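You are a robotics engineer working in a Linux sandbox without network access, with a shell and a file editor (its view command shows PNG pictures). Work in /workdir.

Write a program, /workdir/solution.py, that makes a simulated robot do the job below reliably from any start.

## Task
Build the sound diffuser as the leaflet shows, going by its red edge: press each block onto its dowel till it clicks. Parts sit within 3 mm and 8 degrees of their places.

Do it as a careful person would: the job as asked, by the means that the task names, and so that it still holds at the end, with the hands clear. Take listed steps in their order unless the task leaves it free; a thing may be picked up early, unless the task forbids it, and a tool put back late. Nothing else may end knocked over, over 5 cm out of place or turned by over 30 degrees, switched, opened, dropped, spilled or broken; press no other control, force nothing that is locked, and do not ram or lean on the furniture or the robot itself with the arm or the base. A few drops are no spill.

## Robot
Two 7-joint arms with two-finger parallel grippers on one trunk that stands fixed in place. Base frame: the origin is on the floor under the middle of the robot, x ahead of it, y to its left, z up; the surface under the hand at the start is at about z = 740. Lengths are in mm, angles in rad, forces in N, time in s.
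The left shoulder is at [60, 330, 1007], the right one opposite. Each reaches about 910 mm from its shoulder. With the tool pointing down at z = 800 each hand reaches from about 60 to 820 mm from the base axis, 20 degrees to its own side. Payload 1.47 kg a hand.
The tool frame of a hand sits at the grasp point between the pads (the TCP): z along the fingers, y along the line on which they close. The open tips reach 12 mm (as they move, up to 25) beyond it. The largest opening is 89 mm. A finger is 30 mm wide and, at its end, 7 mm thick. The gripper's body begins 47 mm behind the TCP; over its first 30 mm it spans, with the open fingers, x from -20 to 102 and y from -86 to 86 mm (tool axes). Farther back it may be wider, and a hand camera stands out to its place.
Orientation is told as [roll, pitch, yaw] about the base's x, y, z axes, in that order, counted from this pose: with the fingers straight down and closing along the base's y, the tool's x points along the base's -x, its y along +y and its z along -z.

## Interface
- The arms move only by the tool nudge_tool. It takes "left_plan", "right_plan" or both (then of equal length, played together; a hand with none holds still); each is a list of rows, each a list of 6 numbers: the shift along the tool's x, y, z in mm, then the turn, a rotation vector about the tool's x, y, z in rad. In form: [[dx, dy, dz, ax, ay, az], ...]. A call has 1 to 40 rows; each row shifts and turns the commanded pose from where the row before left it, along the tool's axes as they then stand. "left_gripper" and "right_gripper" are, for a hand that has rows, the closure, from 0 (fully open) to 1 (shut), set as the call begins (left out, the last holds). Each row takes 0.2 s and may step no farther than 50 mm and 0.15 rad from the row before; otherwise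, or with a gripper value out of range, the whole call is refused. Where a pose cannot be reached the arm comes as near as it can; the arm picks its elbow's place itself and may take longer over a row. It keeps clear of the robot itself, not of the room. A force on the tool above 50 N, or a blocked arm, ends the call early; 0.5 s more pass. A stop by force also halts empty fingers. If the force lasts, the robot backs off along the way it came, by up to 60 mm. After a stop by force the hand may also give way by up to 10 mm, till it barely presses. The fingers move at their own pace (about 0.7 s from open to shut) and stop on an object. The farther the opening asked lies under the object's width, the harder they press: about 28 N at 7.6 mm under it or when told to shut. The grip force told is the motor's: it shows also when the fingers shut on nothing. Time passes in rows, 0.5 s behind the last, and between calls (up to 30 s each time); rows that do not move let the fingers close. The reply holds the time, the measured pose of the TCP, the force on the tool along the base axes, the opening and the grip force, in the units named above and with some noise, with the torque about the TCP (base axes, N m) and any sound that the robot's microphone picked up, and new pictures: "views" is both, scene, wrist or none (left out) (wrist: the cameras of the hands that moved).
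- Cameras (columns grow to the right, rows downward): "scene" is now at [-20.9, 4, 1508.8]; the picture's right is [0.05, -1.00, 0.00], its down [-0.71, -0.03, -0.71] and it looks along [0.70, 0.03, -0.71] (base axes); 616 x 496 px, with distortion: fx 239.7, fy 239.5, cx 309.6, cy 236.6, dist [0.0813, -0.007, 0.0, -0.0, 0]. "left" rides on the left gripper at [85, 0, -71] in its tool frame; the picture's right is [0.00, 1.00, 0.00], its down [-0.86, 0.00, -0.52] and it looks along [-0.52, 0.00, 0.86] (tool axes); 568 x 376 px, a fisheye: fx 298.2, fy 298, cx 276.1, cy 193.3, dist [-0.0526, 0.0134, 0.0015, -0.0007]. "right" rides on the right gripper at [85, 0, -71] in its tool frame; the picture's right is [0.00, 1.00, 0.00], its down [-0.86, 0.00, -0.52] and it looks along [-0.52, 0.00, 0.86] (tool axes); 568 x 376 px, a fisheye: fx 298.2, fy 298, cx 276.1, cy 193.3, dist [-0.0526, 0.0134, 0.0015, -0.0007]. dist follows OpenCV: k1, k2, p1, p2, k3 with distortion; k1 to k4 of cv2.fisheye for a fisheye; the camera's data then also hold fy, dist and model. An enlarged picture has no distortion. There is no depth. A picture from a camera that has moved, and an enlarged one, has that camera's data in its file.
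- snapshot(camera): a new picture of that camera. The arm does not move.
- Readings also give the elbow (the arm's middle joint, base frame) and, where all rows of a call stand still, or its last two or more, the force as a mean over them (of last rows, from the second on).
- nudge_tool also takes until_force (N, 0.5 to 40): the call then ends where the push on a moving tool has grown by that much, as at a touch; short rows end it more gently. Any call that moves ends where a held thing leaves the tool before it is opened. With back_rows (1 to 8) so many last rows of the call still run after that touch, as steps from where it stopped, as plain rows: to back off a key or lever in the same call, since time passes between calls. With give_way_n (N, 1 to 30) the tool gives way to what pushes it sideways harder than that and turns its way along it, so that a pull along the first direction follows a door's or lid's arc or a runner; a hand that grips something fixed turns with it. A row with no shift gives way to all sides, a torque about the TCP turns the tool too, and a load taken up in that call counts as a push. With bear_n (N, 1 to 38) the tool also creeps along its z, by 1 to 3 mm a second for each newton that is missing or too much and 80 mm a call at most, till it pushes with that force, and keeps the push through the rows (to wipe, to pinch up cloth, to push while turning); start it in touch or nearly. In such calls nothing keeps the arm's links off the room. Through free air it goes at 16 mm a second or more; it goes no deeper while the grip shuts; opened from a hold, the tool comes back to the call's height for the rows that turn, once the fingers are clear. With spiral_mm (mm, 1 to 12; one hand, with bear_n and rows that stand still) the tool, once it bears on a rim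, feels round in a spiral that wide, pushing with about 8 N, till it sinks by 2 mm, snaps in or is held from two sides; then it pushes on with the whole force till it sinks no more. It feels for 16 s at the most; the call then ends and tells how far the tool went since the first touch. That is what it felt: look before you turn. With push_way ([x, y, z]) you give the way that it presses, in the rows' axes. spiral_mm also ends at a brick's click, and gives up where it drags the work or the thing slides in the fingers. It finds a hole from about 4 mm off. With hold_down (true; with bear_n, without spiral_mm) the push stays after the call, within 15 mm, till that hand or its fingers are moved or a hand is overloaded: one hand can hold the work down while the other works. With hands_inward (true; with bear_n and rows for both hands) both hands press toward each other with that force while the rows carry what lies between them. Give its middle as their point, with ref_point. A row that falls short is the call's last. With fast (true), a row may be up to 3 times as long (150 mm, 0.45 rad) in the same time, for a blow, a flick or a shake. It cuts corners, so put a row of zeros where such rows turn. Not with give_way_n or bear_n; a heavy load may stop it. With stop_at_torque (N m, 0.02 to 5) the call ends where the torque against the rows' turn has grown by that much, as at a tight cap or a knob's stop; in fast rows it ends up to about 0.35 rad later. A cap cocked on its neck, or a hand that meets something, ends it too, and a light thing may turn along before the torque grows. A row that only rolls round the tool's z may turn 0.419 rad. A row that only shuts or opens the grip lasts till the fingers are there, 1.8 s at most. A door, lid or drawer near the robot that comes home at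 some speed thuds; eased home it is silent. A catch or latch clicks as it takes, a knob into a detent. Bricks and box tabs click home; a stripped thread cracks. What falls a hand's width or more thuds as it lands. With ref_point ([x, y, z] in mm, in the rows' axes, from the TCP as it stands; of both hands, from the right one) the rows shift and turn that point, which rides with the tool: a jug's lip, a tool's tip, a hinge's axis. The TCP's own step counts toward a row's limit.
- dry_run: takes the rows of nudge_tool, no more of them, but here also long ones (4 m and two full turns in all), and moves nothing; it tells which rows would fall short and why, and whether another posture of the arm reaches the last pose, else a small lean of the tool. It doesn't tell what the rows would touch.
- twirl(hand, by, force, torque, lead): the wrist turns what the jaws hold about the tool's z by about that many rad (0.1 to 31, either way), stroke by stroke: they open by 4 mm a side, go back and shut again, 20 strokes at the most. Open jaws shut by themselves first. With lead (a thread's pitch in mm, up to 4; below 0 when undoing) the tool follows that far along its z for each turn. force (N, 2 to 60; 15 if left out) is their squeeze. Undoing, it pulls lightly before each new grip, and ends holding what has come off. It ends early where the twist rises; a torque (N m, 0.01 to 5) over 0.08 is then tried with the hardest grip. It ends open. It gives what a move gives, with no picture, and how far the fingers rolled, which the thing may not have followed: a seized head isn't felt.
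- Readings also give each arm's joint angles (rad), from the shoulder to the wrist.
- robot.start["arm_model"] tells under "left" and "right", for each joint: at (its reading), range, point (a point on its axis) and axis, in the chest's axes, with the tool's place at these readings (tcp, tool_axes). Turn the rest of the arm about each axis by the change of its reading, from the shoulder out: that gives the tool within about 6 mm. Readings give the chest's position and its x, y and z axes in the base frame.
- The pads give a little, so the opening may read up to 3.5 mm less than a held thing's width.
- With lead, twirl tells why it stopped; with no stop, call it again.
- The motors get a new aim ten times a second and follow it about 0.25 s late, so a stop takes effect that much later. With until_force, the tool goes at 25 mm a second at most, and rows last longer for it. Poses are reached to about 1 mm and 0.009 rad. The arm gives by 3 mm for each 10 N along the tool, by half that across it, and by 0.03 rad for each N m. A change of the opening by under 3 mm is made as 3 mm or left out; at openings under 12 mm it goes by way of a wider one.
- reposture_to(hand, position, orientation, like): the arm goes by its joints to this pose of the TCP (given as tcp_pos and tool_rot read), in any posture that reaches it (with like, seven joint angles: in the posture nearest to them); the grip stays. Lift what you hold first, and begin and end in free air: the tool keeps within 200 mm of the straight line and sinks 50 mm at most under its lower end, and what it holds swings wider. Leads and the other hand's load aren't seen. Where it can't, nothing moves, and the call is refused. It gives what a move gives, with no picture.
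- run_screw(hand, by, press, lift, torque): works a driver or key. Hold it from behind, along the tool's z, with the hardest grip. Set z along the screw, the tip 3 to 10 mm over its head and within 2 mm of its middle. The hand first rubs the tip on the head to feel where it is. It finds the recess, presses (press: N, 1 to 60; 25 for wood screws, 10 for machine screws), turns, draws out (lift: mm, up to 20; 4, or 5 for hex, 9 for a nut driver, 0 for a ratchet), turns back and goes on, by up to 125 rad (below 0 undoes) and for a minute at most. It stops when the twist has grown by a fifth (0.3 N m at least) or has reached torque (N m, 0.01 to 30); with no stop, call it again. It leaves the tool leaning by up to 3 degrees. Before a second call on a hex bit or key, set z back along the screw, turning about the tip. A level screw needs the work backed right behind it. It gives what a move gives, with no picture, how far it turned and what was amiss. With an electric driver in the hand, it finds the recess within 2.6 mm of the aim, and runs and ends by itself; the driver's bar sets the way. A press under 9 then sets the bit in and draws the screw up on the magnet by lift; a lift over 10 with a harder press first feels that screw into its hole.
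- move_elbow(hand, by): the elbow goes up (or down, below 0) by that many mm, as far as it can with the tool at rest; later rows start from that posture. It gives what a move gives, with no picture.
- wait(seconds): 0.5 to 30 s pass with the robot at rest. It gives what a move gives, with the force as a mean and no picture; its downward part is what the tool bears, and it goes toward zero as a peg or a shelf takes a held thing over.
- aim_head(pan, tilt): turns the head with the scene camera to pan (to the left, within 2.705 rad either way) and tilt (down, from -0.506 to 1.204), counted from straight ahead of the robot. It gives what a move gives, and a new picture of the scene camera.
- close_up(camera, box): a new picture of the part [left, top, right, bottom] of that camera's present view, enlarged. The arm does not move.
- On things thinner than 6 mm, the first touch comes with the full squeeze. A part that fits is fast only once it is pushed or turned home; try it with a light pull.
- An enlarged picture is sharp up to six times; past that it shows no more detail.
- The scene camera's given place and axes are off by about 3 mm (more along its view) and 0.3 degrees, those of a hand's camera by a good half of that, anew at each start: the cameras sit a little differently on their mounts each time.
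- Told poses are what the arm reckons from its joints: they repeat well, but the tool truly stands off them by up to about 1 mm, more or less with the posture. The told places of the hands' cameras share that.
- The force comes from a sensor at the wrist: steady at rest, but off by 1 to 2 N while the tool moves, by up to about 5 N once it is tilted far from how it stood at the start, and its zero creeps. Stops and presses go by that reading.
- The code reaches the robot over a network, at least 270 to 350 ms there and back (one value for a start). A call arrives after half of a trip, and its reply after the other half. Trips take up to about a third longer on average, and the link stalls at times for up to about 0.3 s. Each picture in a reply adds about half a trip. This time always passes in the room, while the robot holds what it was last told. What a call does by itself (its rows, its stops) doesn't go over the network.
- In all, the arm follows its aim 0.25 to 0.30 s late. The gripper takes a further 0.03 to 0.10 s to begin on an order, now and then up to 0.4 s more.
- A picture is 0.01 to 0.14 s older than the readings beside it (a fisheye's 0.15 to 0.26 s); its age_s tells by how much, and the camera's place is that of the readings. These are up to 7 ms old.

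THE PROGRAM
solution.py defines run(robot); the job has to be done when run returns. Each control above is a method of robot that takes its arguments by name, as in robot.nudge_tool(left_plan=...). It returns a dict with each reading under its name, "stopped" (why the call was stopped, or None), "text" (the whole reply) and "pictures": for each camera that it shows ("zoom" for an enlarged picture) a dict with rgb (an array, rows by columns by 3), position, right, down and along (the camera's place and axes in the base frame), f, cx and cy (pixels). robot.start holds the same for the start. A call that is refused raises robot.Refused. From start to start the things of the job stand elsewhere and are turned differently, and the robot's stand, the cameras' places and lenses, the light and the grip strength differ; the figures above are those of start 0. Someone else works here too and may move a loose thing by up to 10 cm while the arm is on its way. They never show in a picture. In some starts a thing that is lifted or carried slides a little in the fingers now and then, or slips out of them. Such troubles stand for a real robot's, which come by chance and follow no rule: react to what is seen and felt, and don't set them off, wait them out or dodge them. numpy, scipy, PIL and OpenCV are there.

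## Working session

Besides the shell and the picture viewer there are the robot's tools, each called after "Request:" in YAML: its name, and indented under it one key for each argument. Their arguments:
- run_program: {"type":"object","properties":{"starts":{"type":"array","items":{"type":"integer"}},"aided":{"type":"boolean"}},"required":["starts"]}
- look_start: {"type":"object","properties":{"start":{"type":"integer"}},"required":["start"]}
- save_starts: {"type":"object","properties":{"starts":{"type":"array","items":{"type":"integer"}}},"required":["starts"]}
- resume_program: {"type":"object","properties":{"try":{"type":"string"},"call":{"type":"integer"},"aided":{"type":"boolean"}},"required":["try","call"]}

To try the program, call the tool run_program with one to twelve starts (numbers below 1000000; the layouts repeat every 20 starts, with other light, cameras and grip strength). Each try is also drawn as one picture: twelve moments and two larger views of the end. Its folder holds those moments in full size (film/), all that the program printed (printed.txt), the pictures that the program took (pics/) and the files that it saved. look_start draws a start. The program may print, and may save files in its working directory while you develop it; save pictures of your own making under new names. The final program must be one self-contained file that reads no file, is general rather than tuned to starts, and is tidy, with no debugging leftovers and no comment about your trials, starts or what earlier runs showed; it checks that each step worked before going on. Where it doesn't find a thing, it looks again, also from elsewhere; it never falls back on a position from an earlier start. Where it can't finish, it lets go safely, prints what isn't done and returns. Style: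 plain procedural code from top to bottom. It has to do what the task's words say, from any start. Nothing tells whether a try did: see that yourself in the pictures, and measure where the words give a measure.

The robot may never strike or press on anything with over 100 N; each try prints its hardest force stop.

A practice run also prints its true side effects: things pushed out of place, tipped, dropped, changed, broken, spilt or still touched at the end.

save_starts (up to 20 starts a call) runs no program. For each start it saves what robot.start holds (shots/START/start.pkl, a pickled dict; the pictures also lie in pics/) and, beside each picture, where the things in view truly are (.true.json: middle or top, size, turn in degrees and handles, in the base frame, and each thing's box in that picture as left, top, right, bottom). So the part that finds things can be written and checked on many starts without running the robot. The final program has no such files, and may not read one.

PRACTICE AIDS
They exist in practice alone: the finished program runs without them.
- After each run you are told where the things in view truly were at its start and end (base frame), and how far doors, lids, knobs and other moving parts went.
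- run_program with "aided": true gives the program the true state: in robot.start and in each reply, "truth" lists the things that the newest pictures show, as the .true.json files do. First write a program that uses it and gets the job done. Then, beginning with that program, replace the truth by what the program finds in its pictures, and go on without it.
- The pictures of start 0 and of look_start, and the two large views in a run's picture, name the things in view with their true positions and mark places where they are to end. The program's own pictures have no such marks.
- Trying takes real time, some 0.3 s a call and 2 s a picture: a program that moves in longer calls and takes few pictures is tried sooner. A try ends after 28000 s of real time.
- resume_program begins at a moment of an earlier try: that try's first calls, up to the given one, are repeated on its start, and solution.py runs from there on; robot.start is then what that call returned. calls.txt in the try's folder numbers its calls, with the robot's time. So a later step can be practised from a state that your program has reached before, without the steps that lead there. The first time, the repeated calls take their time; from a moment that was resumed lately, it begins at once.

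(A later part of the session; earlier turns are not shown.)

View /workdir/dev/m031.png

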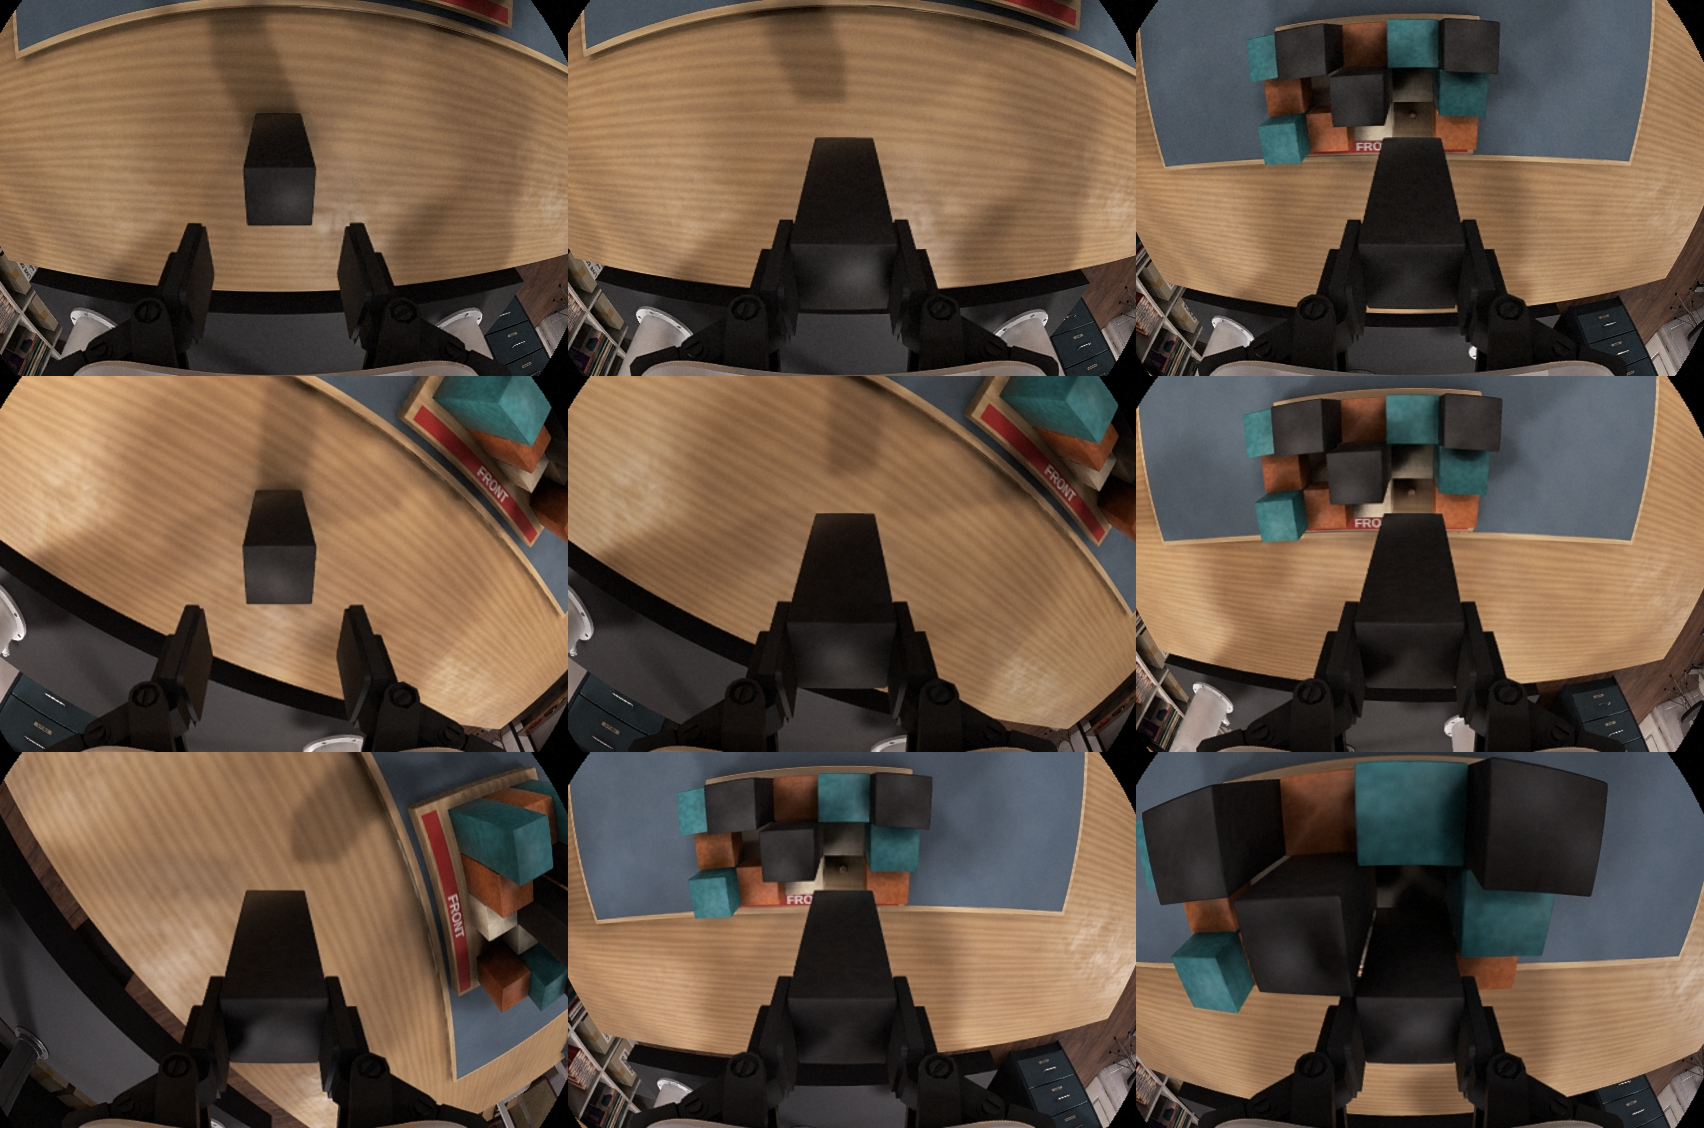

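Request:
run_program:
  starts: [111,112,113,114,115,116,117,118,119]

```text
start 111: the program ran to its end; ended at 6389 s after 2969 calls; force stops 1, the hardest at 50 N; side effects: none; picture: runs/032_start111/film.png
truly, at the start (base frame, mm): diffuser backing panel middle [614.0, -30.0, 765.0], turned -91.0 degrees; tall diffuser block middle [804.0, 63.0, 771.0], turned 9.0 degrees; tall diffuser block middle [752.0, -194.0, 804.0], turned -91.0 degrees; tall diffuser block middle [791.0, 227.0, 771.0], turned -103.0 degrees; tall diffuser block middle [788.0, -253.0, 771.0], turned -5.0 degrees; high diffuser block middle [685.0, 128.0, 792.0], turned -91.0 degrees; high diffuser block middle [689.0, -181.0, 771.0], turned 136.0 degrees; high diffuser block middle [720.0, 194.0, 771.0], turned 57.0 degrees; high diffuser block middle [676.0, -264.0, 792.0], turned -91.0 degrees; low diffuser block middle [730.0, -362.0, 771.0], turned -45.0 degrees; low diffuser block middle [734.0, 268.0, 771.0], turned 94.0 degrees; low diffuser block middle [591.0, 128.0, 771.0], turned 34.0 degrees; low diffuser block middle [602.0, -190.0, 779.0], turned -91.0 degrees; short diffuser block middle [612.0, 202.0, 767.0], turned -91.0 degrees; short diffuser block middle [609.0, -314.0, 767.0], turned 85.0 degrees; short diffuser block middle [673.0, 320.0, 767.0], turned 91.0 degrees
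truly, at the end (base frame, mm): diffuser backing panel middle [616.0, -30.0, 765.0], turned -92.0 degrees; tall diffuser block middle [804.0, 63.0, 771.0], turned 9.0 degrees; tall diffuser block middle [418.0, -218.0, 792.0], turned -60.0 degrees; tall diffuser block middle [791.0, 227.0, 771.0], turned -103.0 degrees; tall diffuser block middle [788.0, -253.0, 771.0], turned -5.0 degrees; high diffuser block middle [429.0, -36.0, 759.0], turned -169.0 degrees; high diffuser block middle [418.0, 330.0, 780.0], turned -90.0 degrees; high diffuser block middle [720.0, 194.0, 771.0], turned 58.0 degrees; high diffuser block middle [458.0, -110.0, 778.0], turned 177.0 degrees; low diffuser block middle [730.0, -362.0, 771.0], turned -46.0 degrees; low diffuser block middle [504.0, 32.0, 767.0], turned 89.0 degrees; low diffuser block middle [357.0, 218.0, 767.0], turned 150.0 degrees; low diffuser block middle [454.0, 48.0, 759.0], turned -90.0 degrees; short diffuser block middle [462.0, 10.0, 759.0], turned 104.0 degrees; short diffuser block middle [493.0, -32.0, 755.0], turned 101.0 degrees; short diffuser block middle [418.0, -105.0, 755.0], turned -94.0 degrees
Looking again: a short block is not where it was
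Looking again: a short block is not where it was
Looking again: a short block is not where it was
Looking again: a short block is not where it was
Looking again: a short block is not where it was
Looking again: a low block is not where it was
Looking again: the fingers did not close on a block
Looking again: a block did not go onto its dowel
Looking again: a block did not go onto its dowel
Looking again: a block did not go onto its dowel
Looking again: a high block is not where it was
Looking again: a high block is not where it was
Looking again: the fingers met something on the way to a block
Looking again: the fingers met something on the way to a block
Looking again: the fingers met something on the way to a block
Looking again: a block did not go onto its dowel
Looking again: a block did not go onto its dowel
Looking again: a block did not go onto its dowel
Looking again: a low block is not where it was
Looking again: a block did not go onto its dowel
Looking again: a short block is not where it was
Looking again: a short block is not to be found
Looking again: a short block is not to be found
Looking again: a short block is not to be found
Looking again: a short block is not to be found
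Looking again: a block did not go onto its dowel
Looking again: a block did not go onto its dowel
Looking again: a block did not go onto its dowel
Looking again: a block did not go onto its dowel
Looking again: a block did not go onto its dowel
Looking again: a high block is not where it was
Looking again: a high block is not where it was
Looking again: a high block is not where it was
Looking again: the left hand was stopped: None
Looking again: a block did not go onto its dowel
Looking again: a block did not go onto its dowel
Looking again: a block did not go onto its dowel
Looking again: a block did not go onto its dowel
Looking again: a block did not go onto its dowel
Looking again: a block did not go onto its dowel
Not done: blocks still off their dowels: 3 short, 4 low, 4 high, 4 tall

start 112: the program ran to its end; ended at 1195 s after 702 calls; force stops 0; side effects: none; picture: runs/032_start112/film.png
truly, at the start (base frame, mm): diffuser backing panel middle [618.0, 1.0, 765.0], turned -6.0 degrees; tall diffuser block middle [758.0, 148.0, 771.0], turned 176.0 degrees; tall diffuser block middle [778.0, -219.0, 771.0], turned 147.0 degrees; tall diffuser block middle [749.0, 227.0, 771.0], turned 88.0 degrees; tall diffuser block middle [759.0, -271.0, 804.0], turned -91.0 degrees; high diffuser block middle [678.0, 128.0, 771.0], turned 80.0 degrees; high diffuser block middle [685.0, -199.0, 792.0], turned -91.0 degrees; high diffuser block middle [689.0, 193.0, 792.0], turned -91.0 degrees; high diffuser block middle [684.0, -271.0, 792.0], turned -91.0 degrees; low diffuser block middle [695.0, -367.0, 771.0], turned -31.0 degrees; low diffuser block middle [683.0, 318.0, 771.0], turned 141.0 degrees; low diffuser block middle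 [607.0, 132.0, 771.0], turned 164.0 degrees; low diffuser block middle [576.0, -219.0, 771.0], turned -89.0 degrees; short diffuser block middle [604.0, 196.0, 767.0], turned -98.0 degrees; short diffuser block middle [618.0, -311.0, 767.0], turned 24.0 degrees; short diffuser block middle [585.0, 260.0, 767.0], turned -125.0 degrees
truly, at the end (base frame, mm): diffuser backing panel middle [618.0, 1.0, 765.0], turned -5.0 degrees; tall diffuser block middle [583.0, 52.0, 823.0], turned 84.0 degrees; tall diffuser block middle [618.0, 9.0, 823.0], turned -96.0 degrees; tall diffuser block middle [700.0, 41.0, 823.0], turned 85.0 degrees; tall diffuser block middle [653.0, -33.0, 823.0], turned -95.0 degrees; high diffuser block middle [544.0, 55.0, 810.0], turned 85.0 degrees; high diffuser block middle [661.0, 44.0, 810.0], turned -96.0 degrees; high diffuser block middle [537.0, -22.0, 810.0], turned -95.0 degrees; high diffuser block middle [696.0, 2.0, 810.0], turned -95.0 degrees; low diffuser block middle [541.0, 17.0, 798.0], turned -95.0 degrees; low diffuser block middle [622.0, 48.0, 798.0], turned -7.0 degrees; low diffuser block middle [692.0, -37.0, 798.0], turned 175.0 degrees; low diffuser block middle [576.0, -26.0, 798.0], turned -95.0 degrees; short diffuser block middle [580.0, 13.0, 785.0], turned 84.0 degrees; short diffuser block middle [657.0, 5.0, 785.0], turned -6.0 degrees; short diffuser block middle [615.0, -30.0, 785.0], turned 84.0 degrees
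All 15 blocks have clicked onto their dowels.

start 113: the program ran to its end; ended at 1232 s after 685 calls; force stops 0; side effects: none; picture: runs/032_start113/film.png
truly, at the start (base frame, mm): diffuser backing panel middle [609.0, -44.0, 765.0], turned -89.0 degrees; tall diffuser block middle [802.0, 122.0, 771.0], turned -1.0 degrees; tall diffuser block middle [789.0, -90.0, 771.0], turned 80.0 degrees; tall diffuser block middle [803.0, 192.0, 771.0], turned 18.0 degrees; tall diffuser block middle [756.0, -273.0, 804.0], turned -89.0 degrees; high diffuser block middle [673.0, 117.0, 792.0], turned -89.0 degrees; high diffuser block middle [727.0, -116.0, 771.0], turned 52.0 degrees; high diffuser block middle [725.0, 217.0, 771.0], turned -180.0 degrees; high diffuser block middle [681.0, -275.0, 792.0], turned -89.0 degrees; low diffuser block middle [683.0, -347.0, 779.0], turned -89.0 degrees; low diffuser block middle [728.0, 290.0, 771.0], turned 19.0 degrees; low diffuser block middle [610.0, 130.0, 771.0], turned 120.0 degrees; low diffuser block middle [563.0, -216.0, 771.0], turned -54.0 degrees; short diffuser block middle [596.0, 188.0, 767.0], turned -89.0 degrees; short diffuser block middle [606.0, -276.0, 767.0], turned -89.0 degrees; short diffuser block middle [557.0, 309.0, 767.0], turned 74.0 degrees
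truly, at the end (base frame, mm): diffuser backing panel middle [606.0, -43.0, 765.0], turned -89.0 degrees; tall diffuser block middle [655.0, -121.0, 823.0], turned 1.0 degrees; tall diffuser block middle [576.0, -83.0, 823.0], turned -89.0 degrees; tall diffuser block middle [615.0, -43.0, 823.0], turned 91.0 degrees; tall diffuser block middle [653.0, -4.0, 823.0], turned -89.0 degrees; high diffuser block middle [575.0, 34.0, 810.0], turned -89.0 degrees; high diffuser block middle [653.0, 35.0, 810.0], turned -89.0 degrees; high diffuser block middle [616.0, -121.0, 810.0], turned 91.0 degrees; high diffuser block middle [654.0, -82.0, 810.0], turned -89.0 degrees; low diffuser block middle [577.0, -122.0, 798.0], turned 91.0 degrees; low diffuser block middle [575.0, -5.0, 798.0], turned 2.0 degrees; low diffuser block middle [614.0, 35.0, 798.0], turned -89.0 degrees; short diffuser block middle [576.0, -44.0, 785.0], turned -89.0 degrees; short diffuser block middle [614.0, -4.0, 785.0], turned 91.0 degrees
All 15 blocks have clicked onto their dowels.

start 114: the program ran to its end; ended at 1804 s after 1023 calls; force stops 0; side effects: none; picture: runs/032_start114/film.png
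truly, at the start (base frame, mm): diffuser backing panel middle [586.0, -35.0, 765.0], turned -173.0 degrees; tall diffuser block middle [806.0, 62.0, 771.0], turned 18.0 degrees; tall diffuser block middle [785.0, -173.0, 771.0], turned -1.0 degrees; tall diffuser block middle [787.0, 219.0, 771.0], turned -75.0 degrees; tall diffuser block middle [753.0, -279.0, 804.0], turned -91.0 degrees; high diffuser block middle [731.0, 128.0, 771.0], turned 5.0 degrees; high diffuser block middle [702.0, -172.0, 771.0], turned 68.0 degrees; high diffuser block middle [688.0, 186.0, 792.0], turned -91.0 degrees; high diffuser block middle [678.0, -278.0, 792.0], turned -91.0 degrees; low diffuser block middle [652.0, -414.0, 771.0], turned -78.0 degrees; low diffuser block middle [691.0, 309.0, 771.0], turned 18.0 degrees; low diffuser block middle [582.0, 131.0, 771.0], turned 164.0 degrees; low diffuser block middle [604.0, -204.0, 779.0], turned -91.0 degrees; short diffuser block middle [634.0, 200.0, 767.0], turned -106.0 degrees; short diffuser block middle [572.0, -292.0, 767.0], turned -33.0 degrees; short diffuser block middle [595.0, 301.0, 767.0], turned -34.0 degrees
truly, at the end (base frame, mm): diffuser backing panel middle [588.0, -37.0, 765.0], turned -174.0 degrees; tall diffuser block middle [516.0, -93.0, 823.0], turned 6.0 degrees; tall diffuser block middle [589.0, -45.0, 823.0], turned -83.0 degrees; tall diffuser block middle [546.0, -11.0, 823.0], turned -83.0 degrees; tall diffuser block middle [632.0, -80.0, 823.0], turned -84.0 degrees; high diffuser block middle [511.0, -54.0, 810.0], turned 6.0 degrees; high diffuser block middle [555.0, -88.0, 810.0], turned 7.0 degrees; high diffuser block middle [662.0, 2.0, 810.0], turned -84.0 degrees;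 high diffuser block middle [671.0, -75.0, 810.0], turned -83.0 degrees; low diffuser block middle [623.0, -2.0, 798.0], turned -84.0 degrees; low diffuser block middle [507.0, -15.0, 798.0], turned -174.0 degrees; low diffuser block middle [593.0, -84.0, 798.0], turned -83.0 degrees; low diffuser block middle [666.0, -37.0, 798.0], turned -83.0 degrees; short diffuser block middle [628.0, -41.0, 785.0], turned -83.0 degrees
Looking again: a block slipped out of the fingers
Looking again: a block slipped out of the fingers
Looking again: the right hand was stopped: stopped in row 3 (right hand): the held thing left the tool; the commanded pose is now the measured one
Looking again: a block slipped out of the fingers
All 15 blocks have clicked onto their dowels.

start 115: the program ran to its end; ended at 1307 s after 765 calls; force stops 0; side effects: none; picture: runs/032_start115/film.png
truly, at the start (base frame, mm): diffuser backing panel middle [614.0, -67.0, 765.0], turned -92.0 degrees; tall diffuser block middle [759.0, 110.0, 804.0], turned -90.0 degrees; tall diffuser block middle [754.0, -153.0, 771.0], turned -148.0 degrees; tall diffuser block middle [797.0, 215.0, 771.0], turned -70.0 degrees; tall diffuser block middle [759.0, -282.0, 804.0], turned -90.0 degrees; high diffuser block middle [684.0, 110.0, 792.0], turned -90.0 degrees; high diffuser block middle [684.0, -210.0, 792.0], turned -90.0 degrees; high diffuser block middle [699.0, 186.0, 771.0], turned -144.0 degrees; high diffuser block middle [684.0, -282.0, 792.0], turned -90.0 degrees; low diffuser block middle [737.0, -371.0, 771.0], turned -31.0 degrees; low diffuser block middle [686.0, 294.0, 771.0], turned -136.0 degrees; low diffuser block middle [624.0, 116.0, 771.0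], turned 178.0 degrees; low diffuser block middle [564.0, -226.0, 771.0], turned -96.0 degrees; short diffuser block middle [621.0, 174.0, 767.0], turned 112.0 degrees; short diffuser block middle [596.0, -291.0, 767.0], turned 50.0 degrees; short diffuser block middle [557.0, 272.0, 767.0], turned 10.0 degrees
truly, at the end (base frame, mm): diffuser backing panel middle [615.0, -67.0, 765.0], turned -92.0 degrees; tall diffuser block middle [624.0, -67.0, 823.0], turned -92.0 degrees; tall diffuser block middle [660.0, -146.0, 823.0], turned -92.0 degrees; tall diffuser block middle [584.0, -105.0, 823.0], turned 88.0 degrees; tall diffuser block middle [664.0, -29.0, 823.0], turned -92.0 degrees; high diffuser block middle [665.0, 10.0, 810.0], turned -2.0 degrees; high diffuser block middle [621.0, -145.0, 810.0], turned -92.0 degrees; high diffuser block middle [661.0, -107.0, 810.0], turned 88.0 degrees; high diffuser block middle [587.0, 12.0, 810.0], turned -92.0 degrees; low diffuser block middle [582.0, -144.0, 798.0], turned -92.0 degrees; low diffuser block middle [626.0, 11.0, 798.0], turned 88.0 degrees; low diffuser block middle [663.0, -68.0, 798.0], turned 178.0 degrees; low diffuser block middle [586.0, -27.0, 798.0], turned -92.0 degrees; short diffuser block middle [585.0, -66.0, 785.0], turned 178.0 degrees; short diffuser block middle [623.0, -106.0, 785.0], turned 88.0 degrees; short diffuser block middle [625.0, -28.0, 785.0], turned -2.0 degrees
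Looking again: a low block is not where it was
Looking again: the right hand was stopped: stopped in row 3 (right hand): the held thing left the tool; the commanded pose is now the measured one
All 15 blocks have clicked onto their dowels.

start 116: the program ran to its end; ended at 1562 s after 849 calls; force stops 0; side effects: none; picture: runs/032_start116/film.png
truly, at the start (base frame, mm): diffuser backing panel middle [604.0, 81.0, 765.0], turned -93.0 degrees; tall diffuser block middle [800.0, 215.0, 771.0], turned -6.0 degrees; tall diffuser block middle [771.0, -34.0, 771.0], turned 96.0 degrees; tall diffuser block middle [769.0, 327.0, 771.0], turned 155.0 degrees; tall diffuser block middle [744.0, -114.0, 771.0], turned -76.0 degrees; high diffuser block middle [679.0, 238.0, 792.0], turned -93.0 degrees; high diffuser block middle [664.0, -82.0, 792.0], turned -93.0 degrees; high diffuser block middle [667.0, 307.0, 771.0], turned -1.0 degrees; high diffuser block middle [674.0, -157.0, 771.0], turned -154.0 degrees; low diffuser block middle [639.0, -271.0, 771.0], turned -46.0 degrees; low diffuser block middle [655.0, 383.0, 771.0], turned 140.0 degrees; low diffuser block middle [589.0, 230.0, 771.0], turned -164.0 degrees; low diffuser block middle [593.0, -67.0, 771.0], turned -145.0 degrees; short diffuser block middle [607.0, 313.0, 767.0], turned -93.0 degrees; short diffuser block middle [578.0, -211.0, 767.0], turned -120.0 degrees; short diffuser block middle [593.0, 376.0, 767.0], turned 86.0 degrees
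truly, at the end (base frame, mm): diffuser backing panel middle [604.0, 80.0, 765.0], turned -93.0 degrees; tall diffuser block middle [653.0, 116.0, 823.0], turned 88.0 degrees; tall diffuser block middle [572.0, 42.0, 823.0], turned -2.0 degrees; tall diffuser block middle [648.0, 0.0, 823.0], turned 87.0 degrees; tall diffuser block middle [613.0, 79.0, 823.0], turned -92.0 degrees; high diffuser block middle [655.0, 155.0, 810.0], turned -92.0 degrees; high diffuser block middle [650.0, 39.0, 810.0], turned -2.0 degrees; high diffuser block middle [577.0, 159.0, 810.0], turned 88.0 degrees; high diffuser block middle [609.0, 1.0, 810.0], turned -2.0 degrees; low diffuser block middle [616.0, 157.0, 798.0], turned -2.0 degrees; low diffuser block middle [570.0, 3.0, 798.0], turned 87.0 degrees; low diffuser block middle [652.0, 78.0, 798.0], turned 88.0 degrees; low diffuser block middle [575.0, 120.0, 798.0], turned 89.0 degrees; short diffuser block middle [574.0, 81.0, 785.0], turned -92.0 degrees; short diffuser block middle [611.0, 40.0, 785.0], turned -93.0 degrees; short diffuser block middle [614.0, 118.0, 785.0], turned 88.0 degrees
Looking again: a block slipped out of the fingers
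Looking again: the right hand was stopped: stopped in row 3 (right hand): the held thing left the tool; the commanded pose is now the measured one
All 15 blocks have clicked onto their dowels.

start 117: the program ran to its end; ended at 1729 s after 947 calls; force stops 0; side effects: none; picture: runs/032_start117/film.png
truly, at the start (base frame, mm): diffuser backing panel middle [616.0, -50.0, 765.0], turned -90.0 degrees; tall diffuser block middle [802.0, 80.0, 771.0], turned 10.0 degrees; tall diffuser block middle [759.0, -174.0, 771.0], turned 150.0 degrees; tall diffuser block middle [759.0, 182.0, 804.0], turned -90.0 degrees; tall diffuser block middle [799.0, -294.0, 771.0], turned -33.0 degrees; high diffuser block middle [684.0, 110.0, 792.0], turned -90.0 degrees; high diffuser block middle [742.0, -111.0, 771.0], turned -25.0 degrees; high diffuser block middle [698.0, 191.0, 771.0], turned -134.0 degrees; high diffuser block middle [684.0, -282.0, 792.0], turned -90.0 degrees; low diffuser block middle [635.0, -349.0, 771.0], turned 128.0 degrees; low diffuser block middle [724.0, 319.0, 771.0], turned 96.0 degrees; low diffuser block middle [612.0, 120.0, 771.0], turned 114.0 degrees; low diffuser block middle [609.0, -210.0, 779.0], turned -90.0 degrees; short diffuser block middle [609.0, 182.0, 767.0], turned -90.0 degrees; short diffuser block middle [609.0, -282.0, 767.0], turned -90.0 degrees; short diffuser block middle [586.0, 272.0, 767.0], turned 135.0 degrees
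truly, at the end (base frame, mm): diffuser backing panel middle [618.0, -50.0, 765.0], turned -90.0 degrees; tall diffuser block middle [665.0, -11.0, 823.0], turned 90.0 degrees; tall diffuser block middle [665.0, -128.0, 823.0], turned -90.0 degrees; tall diffuser block middle [626.0, -50.0, 823.0], turned -89.0 degrees; tall diffuser block middle [587.0, -89.0, 823.0], turned -90.0 degrees; high diffuser block middle [665.0, -89.0, 810.0], turned -90.0 degrees; high diffuser block middle [666.0, 28.0, 810.0], turned -91.0 degrees; high diffuser block middle [626.0, -128.0, 810.0], turned 180.0 degrees; high diffuser block middle [588.0, 28.0, 810.0], turned -90.0 degrees; low diffuser block middle [587.0, -128.0, 798.0], turned -1.0 degrees; low diffuser block middle [627.0, 28.0, 798.0], turned 90.0 degrees; low diffuser block middle [587.0, -11.0, 798.0], turned -89.0 degrees; short diffuser block middle [587.0, -50.0, 785.0], turned -89.0 degrees; short diffuser block middle [626.0, -11.0, 785.0], turned 180.0 degrees
Looking again: the right hand was stopped: stopped in row 3 (right hand): the held thing left the tool; the commanded pose is now the measured one
Looking again: a low block is not where it was
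Looking again: the left hand was stopped: stopped in row 5 (left hand): the held thing left the tool; the commanded pose is now the measured one
Looking again: the right hand was stopped: stopped in row 5 (right hand): the held thing left the tool; the commanded pose is now the measured one
All 15 blocks have clicked onto their dowels.

start 118: the program ran to its end; ended at 1223 s after 667 calls; force stops 0; side effects: none; picture: runs/032_start118/film.png
truly, at the start (base frame, mm): diffuser backing panel middle [586.0, -40.0, 765.0], turned 174.0 degrees; tall diffuser block middle [810.0, 74.0, 771.0], turned -47.0 degrees; tall diffuser block middle [760.0, -131.0, 771.0], turned -5.0 degrees; tall diffuser block middle [789.0, 238.0, 771.0], turned 61.0 degrees; tall diffuser block middle [760.0, -255.0, 804.0], turned -88.0 degrees; high diffuser block middle [673.0, 134.0, 792.0], turned -88.0 degrees; high diffuser block middle [683.0, -186.0, 792.0], turned -88.0 degrees; high diffuser block middle [671.0, 206.0, 792.0], turned -88.0 degrees; high diffuser block middle [685.0, -258.0, 792.0], turned -88.0 degrees; low diffuser block middle [664.0, -365.0, 771.0], turned 153.0 degrees; low diffuser block middle [670.0, 266.0, 771.0], turned -15.0 degrees; low diffuser block middle [562.0, 96.0, 771.0], turned 124.0 degrees; low diffuser block middle [587.0, -206.0, 771.0], turned -115.0 degrees; short diffuser block middle [574.0, 179.0, 767.0], turned 125.0 degrees; short diffuser block middle [614.0, -274.0, 767.0], turned -103.0 degrees; short diffuser block middle [576.0, 261.0, 767.0], turned -82.0 degrees
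truly, at the end (base frame, mm): diffuser backing panel middle [589.0, -40.0, 765.0], turned 174.0 degrees; tall diffuser block middle [506.0, -80.0, 823.0], turned 84.0 degrees; tall diffuser block middle [553.0, -6.0, 823.0], turned -96.0 degrees; tall diffuser block middle [588.0, -49.0, 823.0], turned 84.0 degrees; tall diffuser block middle [623.0, -91.0, 823.0], turned -96.0 degrees; high diffuser block middle [662.0, -95.0, 810.0], turned -95.0 degrees; high diffuser block middle [510.0, -41.0, 810.0], turned -95.0 degrees; high diffuser block middle [669.0, -17.0, 810.0], turned -96.0 degrees; high diffuser block middle [545.0, -84.0, 810.0], turned -95.0 degrees; low diffuser block middle [665.0, -56.0, 798.0], turned -95.0 degrees; low diffuser block middle [514.0, -2.0, 798.0], turned 84.0 degrees; low diffuser block middle [630.0, -14.0, 798.0], turned -96.0 degrees; low diffuser block middle [584.0, -87.0, 798.0], turned -95.0 degrees; short diffuser block middle [549.0, -45.0, 785.0], turned -96.0 degrees; short diffuser block middle [627.0, -52.0, 785.0], turned -96.0 degrees
All 15 blocks have clicked onto their dowels.

start 119: the program ran to its end; ended at 1346 s after 751 calls; force stops 0; side effects: none; picture: runs/032_start119/film.png
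truly, at the start (base frame, mm): diffuser backing panel middle [614.0, -47.0, 765.0], turned -90.0 degrees; tall diffuser block middle [766.0, 138.0, 771.0], turned -5.0 degrees; tall diffuser block middle [766.0, -101.0, 771.0], turned 77.0 degrees; tall diffuser block middle [821.0, 224.0, 771.0], turned -20.0 degrees; tall diffuser block middle [755.0, -280.0, 804.0], turned -90.0 degrees; high diffuser block middle [681.0, 124.0, 771.0], turned 78.0 degrees; high diffuser block middle [680.0, -207.0, 792.0], turned -90.0 degrees; high diffuser block middle [684.0, 185.0, 792.0], turned -90.0 degrees; high diffuser block middle [669.0, -288.0, 771.0], turned 26.0 degrees; low diffuser block middle [707.0, -356.0, 771.0], turned 40.0 degrees; low diffuser block middle [739.0, 263.0, 771.0], turned 125.0 degrees; low diffuser block middle [617.0, 130.0, 771.0], turned 105.0 degrees; low diffuser block middle [616.0, -191.0, 771.0], turned 162.0 degrees; short diffuser block middle [566.0, 198.0, 767.0], turned 93.0 degrees; short diffuser block middle [605.0, -279.0, 767.0], turned -90.0 degrees; short diffuser block middle [600.0, 273.0, 767.0], turned -32.0 degrees
truly, at the end (base frame, mm): diffuser backing panel middle [614.0, -48.0, 765.0], turned -90.0 degrees; tall diffuser block middle [661.0, -126.0, 823.0], turned 0.0 degrees; tall diffuser block middle [583.0, -87.0, 823.0], turned -88.0 degrees; tall diffuser block middle [622.0, -48.0, 823.0], turned 90.0 degrees; tall diffuser block middle [661.0, -9.0, 823.0], turned -89.0 degrees; high diffuser block middle [583.0, 30.0, 810.0], turned 90.0 degrees; high diffuser block middle [661.0, 30.0, 810.0], turned -90.0 degrees; high diffuser block middle [661.0, -87.0, 810.0], turned -90.0 degrees;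 high diffuser block middle [622.0, -126.0, 810.0], turned -89.0 degrees; low diffuser block middle [622.0, 30.0, 798.0], turned 90.0 degrees; low diffuser block middle [583.0, -9.0, 798.0], turned -1.0 degrees; low diffuser block middle [583.0, -126.0, 798.0], turned -90.0 degrees; short diffuser block middle [622.0, -9.0, 785.0], turned -90.0 degrees; short diffuser block middle [583.0, -48.0, 785.0], turned 0.0 degrees
Looking again: a high block is not where it was
All 15 blocks have clicked onto their dowels.
```

View /workdir/runs/032_start111/film.png

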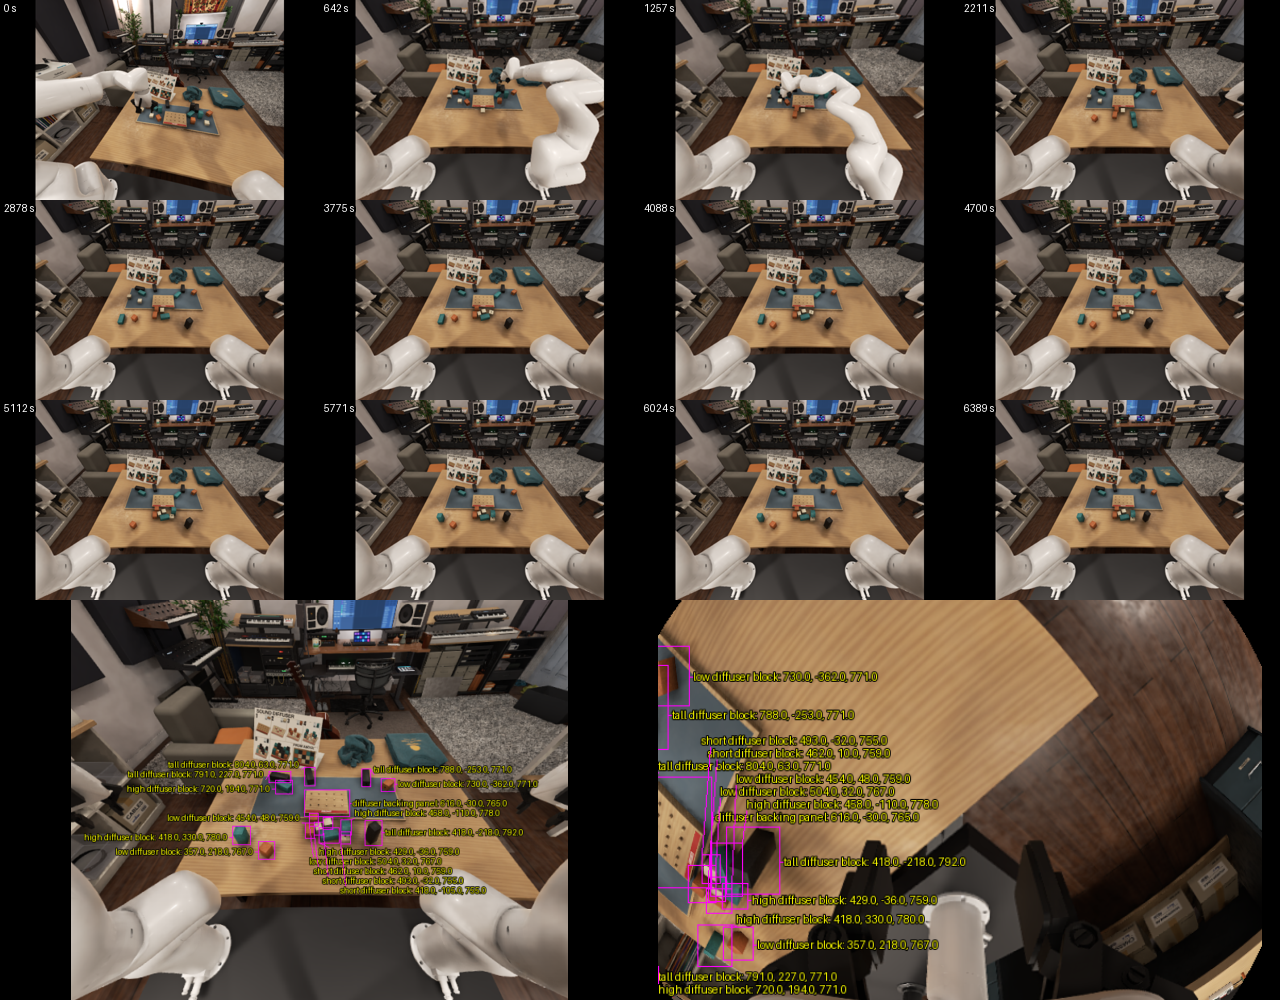

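```bash
cd /workdir; ls runs/032_start111/pics | grep png | head -60; head -90 runs/032_start111/calls.txt | paste - - - | cut -c1-160
```

```text
000_left.png
000_right.png
000_scene.png
010_scene.png
011_zoom.png
012_zoom.png
013_zoom.png
014_zoom.png
018_left.png
020_left.png
027_right.png
029_right.png
033_scene.png
034_zoom.png
035_zoom.png
036_zoom.png
040_right.png
041_zoom.png
046_right.png
050_right.png
057_right.png
070_right.png
080_left.png
082_left.png
088_right.png
091_right.png
094_scene.png
095_zoom.png
096_zoom.png
097_zoom.png
1002_right.png
1005_right.png
1007_right.png
1010_right.png
1013_scene.png
1014_zoom.png
1015_zoom.png
1016_zoom.png
1019_right.png
101_left.png
1020_zoom.png
1026_right.png
1035_left.png
1037_left.png
103_left.png
1040_left.png
1042_left.png
1045_left.png
1050_right.png
1053_right.png
1056_right.png
1058_right.png
1062_right.png
1065_scene.png
1066_zoom.png
1067_zoom.png
1068_zoom.png
1071_right.png
1072_zoom.png
1078_right.png
1 1.7 s reposture_to	2 3.6 s reposture_to	3 5.5 s reposture_to
4 7.4 s reposture_to	5 9.4 s reposture_to	6 11.3 s reposture_to
7 13.3 s reposture_to	8 14.7 s aim_head	9 15.4 s close_up
10 15.9 s close_up	11 16.5 s close_up	12 17.3 s close_up
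13 20.2 s reposture_to	14 22.0 s reposture_to	15 22.4 s snapshot
16 25.0 s reposture_to	17 25.4 s snapshot	18 27.2 s reposture_to
19 29.8 s reposture_to	20 31.6 s reposture_to	21 33.3 s reposture_to
22 33.7 s snapshot	23 35.4 s reposture_to	24 35.8 s snapshot
25 37.8 s reposture_to	26 39.5 s reposture_to	27 40.9 s aim_head
28 41.4 s close_up	29 42.0 s close_up	30 42.6 s close_up
31 55.4 s reposture_to	32 58.1 s nudge_tool	33 58.5 s snapshot
34 59.1 s close_up	35 62.8 s nudge_tool	36 64.2 s nudge_tool
37 65.7 s nudge_tool	38 66.2 s snapshot	39 69.0 s reposture_to
40 71.6 s reposture_to	41 72.0 s snapshot	42 74.0 s nudge_tool
43 77.3 s nudge_tool	44 80.6 s nudge_tool	45 82.5 s nudge_tool
46 82.8 s snapshot	47 84.8 s nudge_tool	48 86.0 s nudge_tool
49 87.6 s nudge_tool	50 88.7 s nudge_tool	51 94.2 s nudge_tool
52 98.0 s nudge_tool	53 99.4 s nudge_tool	54 102.8 s reposture_to
55 104.3 s nudge_tool	56 104.7 s snapshot	57 106.1 s nudge_tool
58 107.7 s nudge_tool	59 110.5 s reposture_to	60 113.4 s reposture_to
61 116.0 s reposture_to	62 117.7 s reposture_to	63 118.1 s snapshot
64 120.0 s reposture_to	65 120.4 s snapshot	66 122.3 s reposture_to
67 124.8 s reposture_to	68 126.7 s reposture_to	69 129.2 s reposture_to
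70 129.7 s snapshot	71 131.5 s reposture_to	72 131.9 s snapshot
73 134.5 s reposture_to	74 136.1 s reposture_to	75 137.5 s aim_head
76 138.1 s close_up	77 138.6 s close_up	78 139.2 s close_up
79 159.7 s reposture_to	80 161.5 s reposture_to	81 161.9 s snapshot
82 163.8 s reposture_to	83 164.2 s snapshot	84 166.8 s reposture_to
85 168.4 s reposture_to	86 168.9 s snapshot	87 171.8 s reposture_to
88 172.2 s snapshot	89 174.8 s reposture_to	90 176.6 s reposture_to
```

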